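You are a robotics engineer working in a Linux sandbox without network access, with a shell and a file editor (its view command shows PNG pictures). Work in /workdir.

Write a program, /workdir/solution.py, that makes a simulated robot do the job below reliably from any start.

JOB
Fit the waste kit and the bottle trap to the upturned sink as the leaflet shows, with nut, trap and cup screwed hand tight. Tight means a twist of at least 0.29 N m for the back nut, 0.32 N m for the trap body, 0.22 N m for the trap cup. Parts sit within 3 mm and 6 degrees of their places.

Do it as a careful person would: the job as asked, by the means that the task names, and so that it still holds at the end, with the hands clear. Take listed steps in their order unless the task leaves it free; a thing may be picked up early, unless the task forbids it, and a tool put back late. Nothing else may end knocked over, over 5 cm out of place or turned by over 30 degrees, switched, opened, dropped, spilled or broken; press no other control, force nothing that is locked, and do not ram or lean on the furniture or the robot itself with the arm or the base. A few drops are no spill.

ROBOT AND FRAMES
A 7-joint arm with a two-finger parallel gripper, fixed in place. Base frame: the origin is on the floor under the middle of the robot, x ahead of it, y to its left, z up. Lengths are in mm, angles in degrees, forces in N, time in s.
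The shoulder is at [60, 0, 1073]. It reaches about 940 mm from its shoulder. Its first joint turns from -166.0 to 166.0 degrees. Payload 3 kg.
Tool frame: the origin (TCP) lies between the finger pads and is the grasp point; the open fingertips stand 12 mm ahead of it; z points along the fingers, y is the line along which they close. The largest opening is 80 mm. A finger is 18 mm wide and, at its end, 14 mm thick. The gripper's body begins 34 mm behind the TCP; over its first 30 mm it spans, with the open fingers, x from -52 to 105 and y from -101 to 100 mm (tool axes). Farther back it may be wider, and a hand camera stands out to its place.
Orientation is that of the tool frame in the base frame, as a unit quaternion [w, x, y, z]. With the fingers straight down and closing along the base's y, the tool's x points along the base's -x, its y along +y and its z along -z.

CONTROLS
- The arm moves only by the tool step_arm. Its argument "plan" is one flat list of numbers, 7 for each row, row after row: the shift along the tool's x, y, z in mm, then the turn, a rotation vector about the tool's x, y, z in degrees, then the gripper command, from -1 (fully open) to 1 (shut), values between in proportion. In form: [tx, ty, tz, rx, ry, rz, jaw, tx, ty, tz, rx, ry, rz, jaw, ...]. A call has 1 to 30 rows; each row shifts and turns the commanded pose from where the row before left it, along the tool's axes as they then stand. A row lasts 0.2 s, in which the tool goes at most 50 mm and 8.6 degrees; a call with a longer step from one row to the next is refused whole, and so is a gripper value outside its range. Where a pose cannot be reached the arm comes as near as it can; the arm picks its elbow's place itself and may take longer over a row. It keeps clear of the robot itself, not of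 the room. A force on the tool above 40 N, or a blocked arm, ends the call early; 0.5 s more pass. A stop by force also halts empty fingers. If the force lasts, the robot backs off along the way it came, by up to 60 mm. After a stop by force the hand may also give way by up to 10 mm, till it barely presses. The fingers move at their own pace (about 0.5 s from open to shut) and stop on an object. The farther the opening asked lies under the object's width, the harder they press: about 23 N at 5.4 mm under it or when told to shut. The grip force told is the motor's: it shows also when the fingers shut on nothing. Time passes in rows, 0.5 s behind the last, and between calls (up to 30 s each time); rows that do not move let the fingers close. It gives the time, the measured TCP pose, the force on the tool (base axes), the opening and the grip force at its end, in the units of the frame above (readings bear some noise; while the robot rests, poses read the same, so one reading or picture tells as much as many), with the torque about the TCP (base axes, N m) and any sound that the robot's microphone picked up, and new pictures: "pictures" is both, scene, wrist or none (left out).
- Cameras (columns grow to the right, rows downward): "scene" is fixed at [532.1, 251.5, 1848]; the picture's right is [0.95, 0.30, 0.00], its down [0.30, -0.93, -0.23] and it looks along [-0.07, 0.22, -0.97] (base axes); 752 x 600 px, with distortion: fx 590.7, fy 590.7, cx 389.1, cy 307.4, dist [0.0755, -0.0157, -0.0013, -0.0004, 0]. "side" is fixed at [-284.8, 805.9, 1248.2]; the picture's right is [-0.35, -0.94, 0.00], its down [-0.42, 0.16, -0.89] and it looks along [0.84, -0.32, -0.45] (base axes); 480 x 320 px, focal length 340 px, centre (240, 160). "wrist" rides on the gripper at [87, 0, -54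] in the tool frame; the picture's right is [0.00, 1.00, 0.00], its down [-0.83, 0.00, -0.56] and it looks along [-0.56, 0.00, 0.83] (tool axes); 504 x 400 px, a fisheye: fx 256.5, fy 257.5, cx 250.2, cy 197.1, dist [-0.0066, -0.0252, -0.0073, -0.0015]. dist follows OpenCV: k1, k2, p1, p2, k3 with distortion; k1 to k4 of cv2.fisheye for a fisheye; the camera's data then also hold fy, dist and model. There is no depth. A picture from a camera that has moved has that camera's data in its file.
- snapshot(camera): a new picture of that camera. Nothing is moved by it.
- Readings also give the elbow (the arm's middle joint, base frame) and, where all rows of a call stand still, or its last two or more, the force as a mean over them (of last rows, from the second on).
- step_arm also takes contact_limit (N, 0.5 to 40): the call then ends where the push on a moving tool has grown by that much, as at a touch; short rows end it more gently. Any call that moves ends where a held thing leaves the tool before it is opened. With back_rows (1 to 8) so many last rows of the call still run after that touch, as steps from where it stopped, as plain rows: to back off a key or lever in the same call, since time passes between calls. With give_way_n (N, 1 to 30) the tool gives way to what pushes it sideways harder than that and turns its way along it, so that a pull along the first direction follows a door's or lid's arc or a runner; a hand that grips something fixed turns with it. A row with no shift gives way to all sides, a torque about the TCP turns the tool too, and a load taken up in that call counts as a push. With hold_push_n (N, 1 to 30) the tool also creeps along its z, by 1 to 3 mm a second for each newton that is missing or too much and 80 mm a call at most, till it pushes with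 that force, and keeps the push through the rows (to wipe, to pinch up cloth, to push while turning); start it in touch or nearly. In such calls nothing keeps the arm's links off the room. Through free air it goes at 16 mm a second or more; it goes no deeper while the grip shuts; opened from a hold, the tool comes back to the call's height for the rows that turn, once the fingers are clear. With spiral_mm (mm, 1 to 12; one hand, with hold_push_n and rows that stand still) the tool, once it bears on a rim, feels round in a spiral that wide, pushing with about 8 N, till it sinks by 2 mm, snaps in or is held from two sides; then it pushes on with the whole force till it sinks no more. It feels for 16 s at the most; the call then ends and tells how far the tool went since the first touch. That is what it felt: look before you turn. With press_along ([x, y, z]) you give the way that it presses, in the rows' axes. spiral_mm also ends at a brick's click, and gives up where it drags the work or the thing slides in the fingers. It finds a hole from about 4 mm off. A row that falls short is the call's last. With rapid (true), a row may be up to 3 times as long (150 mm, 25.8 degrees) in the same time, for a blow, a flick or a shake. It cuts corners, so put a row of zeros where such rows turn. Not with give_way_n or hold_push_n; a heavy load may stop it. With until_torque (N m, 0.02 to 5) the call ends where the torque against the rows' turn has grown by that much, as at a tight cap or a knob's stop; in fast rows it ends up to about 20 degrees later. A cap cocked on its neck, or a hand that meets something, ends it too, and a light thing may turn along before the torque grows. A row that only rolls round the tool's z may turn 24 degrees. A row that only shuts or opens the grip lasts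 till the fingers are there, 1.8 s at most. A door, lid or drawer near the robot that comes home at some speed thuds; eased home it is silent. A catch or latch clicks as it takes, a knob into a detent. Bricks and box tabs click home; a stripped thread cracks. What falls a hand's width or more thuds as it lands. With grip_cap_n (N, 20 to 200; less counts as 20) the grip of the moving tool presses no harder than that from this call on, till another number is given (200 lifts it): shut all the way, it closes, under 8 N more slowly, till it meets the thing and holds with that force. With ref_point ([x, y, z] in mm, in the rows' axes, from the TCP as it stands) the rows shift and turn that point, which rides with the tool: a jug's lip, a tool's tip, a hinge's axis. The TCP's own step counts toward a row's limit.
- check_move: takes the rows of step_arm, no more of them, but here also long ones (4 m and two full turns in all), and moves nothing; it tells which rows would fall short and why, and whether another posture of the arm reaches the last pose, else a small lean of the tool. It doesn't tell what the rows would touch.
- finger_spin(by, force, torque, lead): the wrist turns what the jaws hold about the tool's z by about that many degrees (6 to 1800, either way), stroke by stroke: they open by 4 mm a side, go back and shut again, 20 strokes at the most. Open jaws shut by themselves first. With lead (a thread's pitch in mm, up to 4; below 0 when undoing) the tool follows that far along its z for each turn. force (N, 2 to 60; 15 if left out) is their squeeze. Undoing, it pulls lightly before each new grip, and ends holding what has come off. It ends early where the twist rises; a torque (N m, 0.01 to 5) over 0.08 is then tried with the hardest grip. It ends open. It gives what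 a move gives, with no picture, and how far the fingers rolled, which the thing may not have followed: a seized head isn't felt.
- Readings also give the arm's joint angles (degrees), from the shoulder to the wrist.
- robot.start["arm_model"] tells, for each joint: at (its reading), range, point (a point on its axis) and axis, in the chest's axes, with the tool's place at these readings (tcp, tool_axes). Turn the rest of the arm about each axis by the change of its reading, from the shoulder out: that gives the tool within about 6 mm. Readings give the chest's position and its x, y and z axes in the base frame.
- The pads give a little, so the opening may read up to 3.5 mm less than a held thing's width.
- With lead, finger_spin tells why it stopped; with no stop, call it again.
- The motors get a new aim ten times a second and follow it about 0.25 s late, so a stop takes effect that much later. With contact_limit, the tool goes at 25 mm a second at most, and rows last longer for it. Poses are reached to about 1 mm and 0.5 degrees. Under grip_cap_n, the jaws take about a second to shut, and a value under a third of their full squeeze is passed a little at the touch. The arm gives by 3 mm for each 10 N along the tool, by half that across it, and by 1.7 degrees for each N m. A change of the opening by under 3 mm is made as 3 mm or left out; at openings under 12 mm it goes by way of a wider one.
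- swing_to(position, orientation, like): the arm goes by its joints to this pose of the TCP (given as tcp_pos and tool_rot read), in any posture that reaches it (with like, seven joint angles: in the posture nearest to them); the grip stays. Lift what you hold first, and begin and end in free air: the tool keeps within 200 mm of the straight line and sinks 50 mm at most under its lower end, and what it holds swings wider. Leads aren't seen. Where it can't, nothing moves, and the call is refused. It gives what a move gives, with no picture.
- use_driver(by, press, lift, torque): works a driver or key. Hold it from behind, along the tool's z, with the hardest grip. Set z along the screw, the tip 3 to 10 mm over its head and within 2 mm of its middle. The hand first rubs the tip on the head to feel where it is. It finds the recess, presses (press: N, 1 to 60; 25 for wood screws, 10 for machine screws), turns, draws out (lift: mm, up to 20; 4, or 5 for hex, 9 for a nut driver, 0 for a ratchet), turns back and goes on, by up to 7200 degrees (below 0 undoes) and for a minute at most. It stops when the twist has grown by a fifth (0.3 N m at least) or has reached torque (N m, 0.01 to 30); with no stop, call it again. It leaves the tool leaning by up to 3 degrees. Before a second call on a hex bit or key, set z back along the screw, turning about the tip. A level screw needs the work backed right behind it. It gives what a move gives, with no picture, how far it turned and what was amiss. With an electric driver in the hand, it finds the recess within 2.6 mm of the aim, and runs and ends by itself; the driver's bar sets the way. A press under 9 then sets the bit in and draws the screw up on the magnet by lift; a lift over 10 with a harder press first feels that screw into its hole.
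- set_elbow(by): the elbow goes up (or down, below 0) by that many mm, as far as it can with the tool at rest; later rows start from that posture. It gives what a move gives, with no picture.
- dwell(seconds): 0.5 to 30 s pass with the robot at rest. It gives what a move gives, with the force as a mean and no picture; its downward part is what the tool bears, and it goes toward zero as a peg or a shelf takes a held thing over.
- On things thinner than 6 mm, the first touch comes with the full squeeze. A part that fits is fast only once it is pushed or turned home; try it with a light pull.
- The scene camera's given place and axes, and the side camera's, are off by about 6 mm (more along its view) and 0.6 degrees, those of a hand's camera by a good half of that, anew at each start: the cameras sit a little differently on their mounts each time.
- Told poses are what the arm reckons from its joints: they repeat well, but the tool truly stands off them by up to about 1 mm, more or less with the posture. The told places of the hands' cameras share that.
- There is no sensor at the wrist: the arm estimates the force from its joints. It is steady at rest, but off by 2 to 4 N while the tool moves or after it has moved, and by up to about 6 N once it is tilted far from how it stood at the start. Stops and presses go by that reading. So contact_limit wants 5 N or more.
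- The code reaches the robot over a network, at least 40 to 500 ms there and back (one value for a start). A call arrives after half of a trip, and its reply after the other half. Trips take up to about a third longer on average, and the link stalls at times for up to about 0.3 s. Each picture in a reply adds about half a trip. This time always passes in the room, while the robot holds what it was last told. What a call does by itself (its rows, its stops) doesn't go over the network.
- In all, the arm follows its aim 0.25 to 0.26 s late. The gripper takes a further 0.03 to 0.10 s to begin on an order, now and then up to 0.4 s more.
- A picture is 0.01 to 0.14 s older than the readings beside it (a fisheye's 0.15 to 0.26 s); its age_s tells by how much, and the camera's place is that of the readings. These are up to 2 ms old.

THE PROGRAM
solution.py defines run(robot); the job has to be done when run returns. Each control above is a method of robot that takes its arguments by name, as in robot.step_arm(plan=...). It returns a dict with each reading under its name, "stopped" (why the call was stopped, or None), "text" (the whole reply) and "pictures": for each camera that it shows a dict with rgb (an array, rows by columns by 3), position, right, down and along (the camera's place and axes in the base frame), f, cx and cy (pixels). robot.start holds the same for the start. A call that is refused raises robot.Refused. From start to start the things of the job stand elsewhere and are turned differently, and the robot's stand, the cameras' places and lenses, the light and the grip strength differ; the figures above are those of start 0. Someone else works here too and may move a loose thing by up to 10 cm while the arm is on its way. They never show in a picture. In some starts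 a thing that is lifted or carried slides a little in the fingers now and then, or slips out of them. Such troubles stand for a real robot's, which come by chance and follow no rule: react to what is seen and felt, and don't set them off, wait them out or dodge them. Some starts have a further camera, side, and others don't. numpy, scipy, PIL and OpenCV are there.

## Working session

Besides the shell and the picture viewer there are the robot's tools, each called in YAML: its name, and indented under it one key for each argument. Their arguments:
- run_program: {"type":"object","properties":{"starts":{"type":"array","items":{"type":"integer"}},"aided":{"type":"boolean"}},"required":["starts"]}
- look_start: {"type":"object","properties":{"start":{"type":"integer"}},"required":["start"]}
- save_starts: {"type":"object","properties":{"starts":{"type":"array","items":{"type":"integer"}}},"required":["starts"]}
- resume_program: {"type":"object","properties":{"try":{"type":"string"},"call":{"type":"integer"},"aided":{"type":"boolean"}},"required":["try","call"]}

Start 0 reads:
t: 0.0
tcp_pos: [72.5, 544.9, 1072.6]
tool_rot: [0.0, 0.0, 1.0, 0.001]
wrist_force: [0.0, 0.0, 0.0]
torque: [0.0, 0.0, 0.0]
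gripper_width: 79.9
grasp_force: 0.0
joint angles: [86.5, -0.5, 2.2, 118.9, 0.1, 61.5, 88.6]
elbow: [62.1, 80.1, 1390.0]
chest position: [0.1, -0.0, 1072.9]
chest axes: [[1.0, 0.0, 0.0], [0.0, 1.0, 0.0], [0.0, 0.0, 1.0]]
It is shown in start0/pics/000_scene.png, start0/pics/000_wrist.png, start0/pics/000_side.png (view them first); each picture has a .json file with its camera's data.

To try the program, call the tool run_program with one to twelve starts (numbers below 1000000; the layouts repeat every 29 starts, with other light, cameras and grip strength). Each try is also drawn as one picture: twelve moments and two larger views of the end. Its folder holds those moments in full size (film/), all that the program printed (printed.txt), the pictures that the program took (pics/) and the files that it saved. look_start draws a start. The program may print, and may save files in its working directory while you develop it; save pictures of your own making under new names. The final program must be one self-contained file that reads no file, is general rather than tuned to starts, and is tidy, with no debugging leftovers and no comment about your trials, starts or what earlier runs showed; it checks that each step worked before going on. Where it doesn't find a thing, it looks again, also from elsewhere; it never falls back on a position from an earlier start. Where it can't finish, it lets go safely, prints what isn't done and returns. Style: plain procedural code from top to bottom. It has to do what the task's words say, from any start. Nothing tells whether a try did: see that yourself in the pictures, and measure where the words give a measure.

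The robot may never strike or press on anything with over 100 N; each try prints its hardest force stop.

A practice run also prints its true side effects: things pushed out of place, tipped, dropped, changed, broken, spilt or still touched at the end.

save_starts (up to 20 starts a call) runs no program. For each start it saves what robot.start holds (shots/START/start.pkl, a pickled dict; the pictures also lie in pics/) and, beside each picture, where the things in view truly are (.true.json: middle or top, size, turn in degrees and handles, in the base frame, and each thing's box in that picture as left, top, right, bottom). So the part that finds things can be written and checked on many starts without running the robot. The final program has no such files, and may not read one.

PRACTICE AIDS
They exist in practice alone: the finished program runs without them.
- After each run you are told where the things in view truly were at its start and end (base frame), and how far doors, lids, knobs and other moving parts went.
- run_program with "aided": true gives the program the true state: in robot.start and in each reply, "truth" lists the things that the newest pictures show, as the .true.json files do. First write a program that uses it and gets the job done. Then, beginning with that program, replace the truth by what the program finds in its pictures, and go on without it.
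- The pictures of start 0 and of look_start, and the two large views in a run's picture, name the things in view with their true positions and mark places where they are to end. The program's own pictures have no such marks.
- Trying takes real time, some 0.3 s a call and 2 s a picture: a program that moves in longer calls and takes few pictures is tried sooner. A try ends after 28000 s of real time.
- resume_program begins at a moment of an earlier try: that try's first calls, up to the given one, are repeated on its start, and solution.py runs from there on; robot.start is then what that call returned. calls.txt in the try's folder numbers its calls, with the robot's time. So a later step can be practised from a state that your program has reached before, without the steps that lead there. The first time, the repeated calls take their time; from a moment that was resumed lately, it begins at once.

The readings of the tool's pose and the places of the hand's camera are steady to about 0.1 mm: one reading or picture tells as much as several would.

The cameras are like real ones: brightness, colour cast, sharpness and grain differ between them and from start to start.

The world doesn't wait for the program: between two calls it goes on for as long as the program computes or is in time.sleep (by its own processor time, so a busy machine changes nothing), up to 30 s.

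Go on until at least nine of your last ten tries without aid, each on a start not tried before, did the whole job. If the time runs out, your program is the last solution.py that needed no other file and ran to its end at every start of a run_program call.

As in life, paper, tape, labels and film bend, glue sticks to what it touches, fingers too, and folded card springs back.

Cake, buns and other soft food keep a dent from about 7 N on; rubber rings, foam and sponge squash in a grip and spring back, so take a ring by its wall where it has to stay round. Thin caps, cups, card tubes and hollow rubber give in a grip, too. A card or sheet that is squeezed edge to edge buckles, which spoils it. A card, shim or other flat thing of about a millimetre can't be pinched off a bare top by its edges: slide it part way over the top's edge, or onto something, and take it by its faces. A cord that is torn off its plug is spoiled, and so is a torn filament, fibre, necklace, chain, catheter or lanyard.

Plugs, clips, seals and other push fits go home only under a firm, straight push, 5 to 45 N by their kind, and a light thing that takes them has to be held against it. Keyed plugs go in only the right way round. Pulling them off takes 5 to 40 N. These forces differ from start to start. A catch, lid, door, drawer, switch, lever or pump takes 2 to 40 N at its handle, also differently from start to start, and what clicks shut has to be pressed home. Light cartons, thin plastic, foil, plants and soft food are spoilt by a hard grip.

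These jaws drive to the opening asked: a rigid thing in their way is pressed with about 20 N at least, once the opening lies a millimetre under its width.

```bash
cd /workdir; ls -laR . | head -50; for f in start0/pics/*.json; do echo $f; cat $f; echo; done
```

```text
.:
total 16
drwxr-xr-x  4 agent agent 4096 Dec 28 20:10 .
drwxr-xr-x 22 root  root  4096 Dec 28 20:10 ..
drwxr-xr-x  2 agent agent 4096 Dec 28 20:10 pics
drwxr-xr-x  3 agent agent 4096 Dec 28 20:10 start0

./pics:
total 8
drwxr-xr-x 2 agent agent 4096 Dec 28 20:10 .
drwxr-xr-x 4 agent agent 4096 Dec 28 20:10 ..

./start0:
total 12
drwxr-xr-x 3 agent agent 4096 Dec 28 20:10 .
drwxr-xr-x 4 agent agent 4096 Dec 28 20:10 ..
drwxr-xr-x 2 agent agent 4096 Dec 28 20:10 pics

./start0/pics:
total 1232
drwxr-xr-x 2 agent agent   4096 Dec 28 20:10 .
drwxr-xr-x 3 agent agent   4096 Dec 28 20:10 ..
-rw-r--r-- 1 agent agent    275 Jan  1  1970 000_scene.json
-rw-r--r-- 1 agent agent 649554 Jan  1  1970 000_scene.png
-rw-r--r-- 1 agent agent    198 Jan  1  1970 000_side.json
-rw-r--r-- 1 agent agent 290569 Jan  1  1970 000_side.png
-rw-r--r-- 1 agent agent    272 Jan  1  1970 000_wrist.json
-rw-r--r-- 1 agent agent 297530 Jan  1  1970 000_wrist.png
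start0/pics/000_scene.json
{"position": [532.1, 251.5, 1848.0], "right": [0.9528, 0.3036, 0.0], "down": [0.2953, -0.9268, -0.2319], "along": [-0.0704, 0.2209, -0.9727], "f": 590.7, "cx": 389.1, "cy": 307.4, "fy": 590.7, "dist": [0.0755, -0.0157, -0.0013, -0.0004, 0], "model": "radial", "age_s": 0.028}
start0/pics/000_side.json
{"position": [-284.8, 805.9, 1248.2], "right": [-0.3539, -0.9353, 0.0], "down": [-0.4195, 0.1587, -0.8938], "along": [0.8359, -0.3163, -0.4485], "f": 339.8, "cx": 240.0, "cy": 160.0, "age_s": 0.039}
start0/pics/000_wrist.json
{"position": [-14.4, 544.8, 1126.2], "right": [0.0002, 1.0, 0.0018], "down": [0.8275, -0.0011, 0.5615], "along": [0.5615, 0.0013, -0.8275], "f": 256.5, "cx": 250.2, "cy": 197.1, "fy": 257.5, "dist": [-0.0066, -0.0252, -0.0073, -0.0015], "model": "fisheye", "age_s": 0.196}
```

View /workdir/start0/pics/000_scene.png

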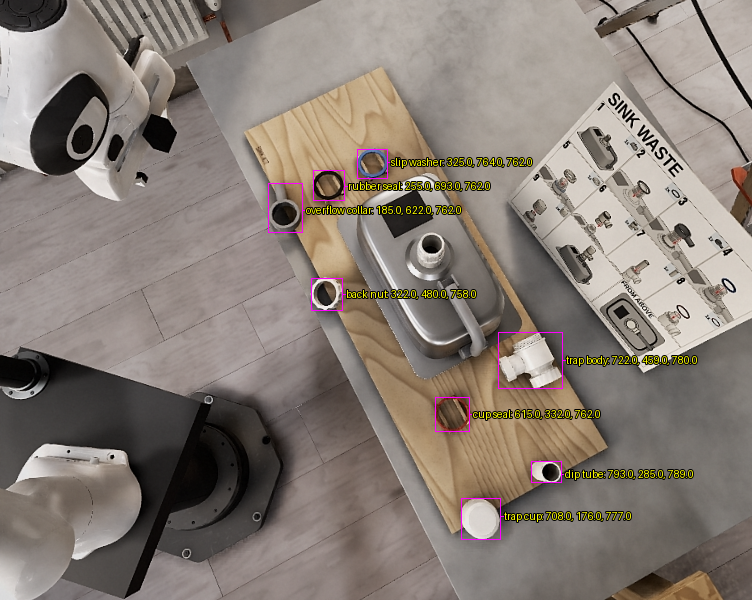

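View /workdir/start0/pics/000_wrist.png

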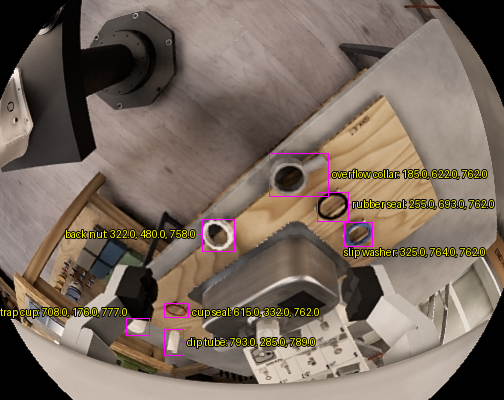

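View /workdir/start0/pics/000_side.png

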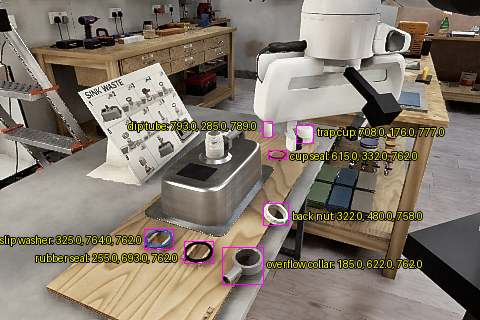

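save_starts:
  starts: [0,1,2,3,4,5,6,7,8,9,10,11,12,13,14,15,16,17,18,19]

```text
shots/0: start.pkl, pics/000_scene.true.json, pics/000_wrist.true.json, pics/000_side.true.json
shots/1: start.pkl, pics/000_scene.true.json, pics/000_wrist.true.json, pics/000_side.true.json
shots/2: start.pkl, pics/000_scene.true.json, pics/000_wrist.true.json, pics/000_side.true.json
shots/3: start.pkl, pics/000_scene.true.json, pics/000_wrist.true.json, pics/000_side.true.json
shots/4: start.pkl, pics/000_scene.true.json, pics/000_wrist.true.json, pics/000_side.true.json
shots/5: start.pkl, pics/000_scene.true.json, pics/000_wrist.true.json, pics/000_side.true.json
shots/6: start.pkl, pics/000_scene.true.json, pics/000_wrist.true.json, pics/000_side.true.json
shots/7: start.pkl, pics/000_scene.true.json, pics/000_wrist.true.json, pics/000_side.true.json
shots/8: start.pkl, pics/000_scene.true.json, pics/000_wrist.true.json, pics/000_side.true.json
shots/9: start.pkl, pics/000_scene.true.json, pics/000_wrist.true.json, pics/000_side.true.json
shots/10: start.pkl, pics/000_scene.true.json, pics/000_wrist.true.json, pics/000_side.true.json
shots/11: start.pkl, pics/000_scene.true.json, pics/000_wrist.true.json, pics/000_side.true.json
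shots/12: start.pkl, pics/000_scene.true.json, pics/000_wrist.true.json, pics/000_side.true.json
shots/13: start.pkl, pics/000_scene.true.json, pics/000_wrist.true.json, pics/000_side.true.json
shots/14: start.pkl, pics/000_scene.true.json, pics/000_wrist.true.json, pics/000_side.true.json
shots/15: start.pkl, pics/000_scene.true.json, pics/000_wrist.true.json, pics/000_side.true.json
shots/16: start.pkl, pics/000_scene.true.json, pics/000_wrist.true.json, pics/000_side.true.json
shots/17: start.pkl, pics/000_scene.true.json, pics/000_wrist.true.json, pics/000_side.true.json
shots/18: start.pkl, pics/000_scene.true.json, pics/000_wrist.true.json, pics/000_side.true.json
shots/19: start.pkl, pics/000_scene.true.json, pics/000_wrist.true.json, pics/000_side.true.json
```

```bash
cd /workdir; ls -R shots | head -40; cat shots/0/pics/*.true.json; nproc; free -g; python3 -c "import cv2, scipy, numpy; print(cv2.__version__, scipy.__version__, numpy.__version__)"; pip list 2>/dev/null
```

```text
shots:
0
1
10
11
12
13
14
15
16
17
18
19
2
3
4
5
6
7
8
9

shots/0:
pics
start.pkl

shots/0/pics:
000_scene.json
000_scene.png
000_scene.true.json
000_side.json
000_side.png
000_side.true.json
000_wrist.json
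000_wrist.png
000_wrist.true.json

shots/1:
pics
start.pkl
{"time_s": 0.0, "things": [{"name": "rubber seal", "centre": [255.0, 693.0, 762.0], "size": [61.0, 61.0, 4.0], "yaw": -45.0, "tilt": 0, "foot_top_z": [760.0, 764.0], "box": [313, 170, 344, 200]}, {"name": "overflow collar", "centre": [185.0, 622.0, 762.0], "size": [96.0, 61.0, 20.0], "yaw": 120.0, "tilt": 0, "foot_top_z": [752.0, 772.0], "box": [268, 183, 302, 232]}, {"name": "slip washer", "centre": [325.0, 764.0, 762.0], "size": [61.0, 61.0, 4.0], "yaw": -45.0, "tilt": 0, "foot_top_z": [760.0, 764.0], "box": [357, 149, 387, 178]}, {"name": "dip tube", "centre": [793.0, 285.0, 789.0], "size": [33.0, 33.0, 75.0], "yaw": 2.0, "tilt": 0, "foot_top_z": [752.0, 827.0], "box": [531, 461, 561, 482]}, {"name": "cup seal", "centre": [615.0, 332.0, 762.0], "size": [62.0, 62.0, 4.0], "yaw": -45.0, "tilt": 0, "foot_top_z": [760.0, 764.0], "box": [435, 397, 469, 431]}, {"name": "back nut", "centre": [322.0, 480.0, 758.0], "size": [62.0, 62.0, 14.0], "yaw": 58.0, "tilt": 23, "foot_top_z": [737.0, 779.0], "box": [311, 278, 342, 310]}, {"name": "trap body", "centre": [722.0, 459.0, 780.0], "size": [92.0, 61.0, 87.0], "yaw": -138.0, "tilt": 86, "foot_top_z": [741.0, 818.0], "box": [498, 332, 562, 388]}, {"name": "trap cup", "centre": [708.0, 176.0, 777.0], "size": [62.0, 62.0, 50.0], "yaw": 0.0, "tilt": 0, "foot_top_z": [752.0, 802.0], "box": [461, 498, 500, 539]}]}{"time_s": 0.0, "things": [{"name": "rubber seal", "centre": [255.0, 693.0, 762.0], "size": [61.0, 61.0, 4.0], "yaw": -45.0, "tilt": 0, "foot_top_z": [760.0, 764.0], "box": [184, 241, 213, 263]}, {"name": "overflow collar", "centre": [185.0, 622.0, 762.0], "size": [96.0, 61.0, 20.0], "yaw": 120.0, "tilt": 0, "foot_top_z": [752.0, 772.0], "box": [222, 247, 263, 284]},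 {"name": "slip washer", "centre": [325.0, 764.0, 762.0], "size": [61.0, 61.0, 4.0], "yaw": -45.0, "tilt": 0, "foot_top_z": [760.0, 764.0], "box": [144, 229, 173, 249]}, {"name": "dip tube", "centre": [793.0, 285.0, 789.0], "size": [33.0, 33.0, 75.0], "yaw": 2.0, "tilt": 0, "foot_top_z": [752.0, 827.0], "box": [263, 121, 272, 137]}, {"name": "cup seal", "centre": [615.0, 332.0, 762.0], "size": [62.0, 62.0, 4.0], "yaw": -45.0, "tilt": 0, "foot_top_z": [760.0, 764.0], "box": [268, 150, 286, 159]}, {"name": "back nut", "centre": [322.0, 480.0, 758.0], "size": [62.0, 62.0, 14.0], "yaw": 58.0, "tilt": 23, "foot_top_z": [737.0, 779.0], "box": [263, 203, 288, 225]}, {"name": "trap body", "centre": [722.0, 459.0, 780.0], "size": [92.0, 61.0, 87.0], "yaw": -138.0, "tilt": 86, "foot_top_z": [741.0, 818.0]}, {"name": "trap cup", "centre": [708.0, 176.0, 777.0], "size": [62.0, 62.0, 50.0], "yaw": 0.0, "tilt": 0, "foot_top_z": [752.0, 802.0], "box": [296, 125, 313, 143]}]}{"time_s": 0.0, "things": [{"name": "rubber seal", "centre": [255.0, 693.0, 762.0], "size": [61.0, 61.0, 4.0], "yaw": -45.0, "tilt": 0, "foot_top_z": [760.0, 764.0], "box": [317, 192, 348, 221]}, {"name": "overflow collar", "centre": [185.0, 622.0, 762.0], "size": [96.0, 61.0, 20.0], "yaw": 120.0, "tilt": 0, "foot_top_z": [752.0, 772.0], "box": [269, 153, 328, 196]}, {"name": "slip washer", "centre": [325.0, 764.0, 762.0], "size": [61.0, 61.0, 4.0], "yaw": -45.0, "tilt": 0, "foot_top_z": [760.0, 764.0], "box": [344, 222, 372, 246]}, {"name": "dip tube", "centre": [793.0, 285.0, 789.0], "size": [33.0, 33.0, 75.0], "yaw": 2.0, "tilt": 0, "foot_top_z": [752.0, 827.0], "box": [164, 329, 183, 355]}, {"name": "cup seal", "centre": [615.0, 332.0, 762.0], "size": [62.0, 62.0, 4.0], "yaw": -45.0, "tilt": 0, "foot_top_z": [760.0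, 764.0], "box": [164, 303, 188, 317]}, {"name": "back nut", "centre": [322.0, 480.0, 758.0], "size": [62.0, 62.0, 14.0], "yaw": 58.0, "tilt": 23, "foot_top_z": [737.0, 779.0], "box": [202, 219, 234, 251]}, {"name": "trap body", "centre": [722.0, 459.0, 780.0], "size": [92.0, 61.0, 87.0], "yaw": -138.0, "tilt": 86, "foot_top_z": [741.0, 818.0]}, {"name": "trap cup", "centre": [708.0, 176.0, 777.0], "size": [62.0, 62.0, 50.0], "yaw": 0.0, "tilt": 0, "foot_top_z": [752.0, 802.0], "box": [126, 318, 149, 335]}]}2
               total        used        free      shared  buff/cache   available
Mem:               3           0           3           0           0           3
Swap:              0           0           0
4.12.0 1.16.1 2.3.5
```

save_starts:
  starts: [20,21,22,23,24,25,26,27,28]

```text
shots/20: start.pkl, pics/000_scene.true.json, pics/000_wrist.true.json, pics/000_side.true.json
shots/21: start.pkl, pics/000_scene.true.json, pics/000_wrist.true.json, pics/000_side.true.json
shots/22: start.pkl, pics/000_scene.true.json, pics/000_wrist.true.json, pics/000_side.true.json
shots/23: start.pkl, pics/000_scene.true.json, pics/000_wrist.true.json, pics/000_side.true.json
shots/24: start.pkl, pics/000_scene.true.json, pics/000_wrist.true.json, pics/000_side.true.json
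shots/25: start.pkl, pics/000_scene.true.json, pics/000_wrist.true.json, pics/000_side.true.json
shots/26: start.pkl, pics/000_scene.true.json, pics/000_wrist.true.json, pics/000_side.true.json
shots/27: start.pkl, pics/000_scene.true.json, pics/000_wrist.true.json, pics/000_side.true.json
shots/28: start.pkl, pics/000_scene.true.json, pics/000_wrist.true.json, pics/000_side.true.json
```

```bash
cd /workdir; mkdir -p tmp; cat > tools_m.py <<'E'
import cv2, numpy as np, sys
def montage(ims, cols, out, scale=1):
    ims=[cv2.resize(i,None,fx=scale,fy=scale,interpolation=cv2.INTER_AREA if scale<1 else cv2.INTER_CUBIC) for i in ims]
    h=max(i.shape[0] for i in ims); w=max(i.shape[1] for i in ims)
    rows=(len(ims)+cols-1)//cols
    M=np.zeros((rows*h,cols*w,3),np.uint8)
    for k,i in enumerate(ims):
        M[k//cols*h:k//cols*h+i.shape[0],k%cols*w:k%cols*w+i.shape[1]]=i
    cv2.imwrite(out,M)
E
python3 -c "
from tools_m import *
import pickle
d=pickle.load(open('shots/0/start.pkl','rb'))
for k,v in d.items():
    if k!='pictures': print(k,v)
print({k:list(v.keys()) for k,v in d['pictures'].items()})
montage([cv2.imread(f'shots/{i}/pics/000_scene.png') for i in range(6)],3,'tmp/a.png',0.9)
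im=cv2.imread('shots/0/pics/000_scene.png')[70:390,490:752]
cv2.imwrite('tmp/b.png',cv2.resize(im,None,fx=4,fy=4,interpolation=cv2.INTER_CUBIC))
"
```

```text
stopped None
text t: 0.0
tcp_pos: [72.5, 544.9, 1072.6]
tool_rot: [0.0, 0.0, 1.0, 0.001]
wrist_force: [0.0, 0.0, 0.0]
torque: [0.0, 0.0, 0.0]
gripper_width: 79.9
grasp_force: 0.0
joint angles: [86.5, -0.5, 2.2, 118.9, 0.1, 61.5, 88.6]
elbow: [62.1, 80.1, 1390.0]
chest position: [0.1, -0.0, 1072.9]
chest axes: [[1.0, 0.0, 0.0], [0.0, 1.0, 0.0], [0.0, 0.0, 1.0]]
t 0.0
tcp_pos [72.5, 544.9, 1072.6]
tool_rot [0.0, 0.0, 1.0, 0.001]
wrist_force [0.0, 0.0, 0.0]
torque [0.0, 0.0, 0.0]
gripper_width 79.9
grasp_force 0.0
joint angles [86.5, -0.5, 2.2, 118.9, 0.1, 61.5, 88.6]
elbow [62.1, 80.1, 1390.0]
chest position [0.1, -0.0, 1072.9]
chest axes [[1.0, 0.0, 0.0], [0.0, 1.0, 0.0], [0.0, 0.0, 1.0]]
arm_model {'at': [86.51, -0.5, 2.18, 118.91, 0.06, 61.52, 88.64], 'range': [[-164.0, 164.0], [-99.0, 99.0], [-164.0, 164.0], [6.0, 174.0], [-164.0, 164.0], [-33.0, 179.0], [-209.0, 119.0]], 'point': [[60.0, 0.0, 0.0], [60.0, 0.0, 0.0], [59.8, -2.8, 316.0], [61.7, 79.7, 316.7], [70.4, 456.6, 206.6], [70.4, 456.6, 206.6], [72.4, 544.7, 99.7]], 'axis': [[0.0, 0.0, 1.0], [-0.9981, 0.0609, 0.0], [-0.0005, -0.0087, 1.0], [-0.9997, 0.023, -0.0003], [0.0204, 0.8794, -0.4757], [-0.9997, 0.0235, 0.0006], [-0.0006, 0.0013, -1.0]], 'slides': [False, False, False, False, False, False, False], 'tcp': [72.4, 544.9, -0.3], 'tool_axes': [[-1.0, -0.0002, 0.0006], [-0.0002, 1.0, 0.0013], [-0.0006, 0.0013, -1.0]]}
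{'scene': ['position', 'right', 'down', 'along', 'f', 'cx', 'cy', 'fy', 'dist', 'model', 'age_s', 'rgb'], 'wrist': ['position', 'right', 'down', 'along', 'f', 'cx', 'cy', 'fy', 'dist', 'model', 'age_s', 'rgb'], 'side': ['position', 'right', 'down', 'along', 'f', 'cx', 'cy', 'age_s', 'rgb']}
```

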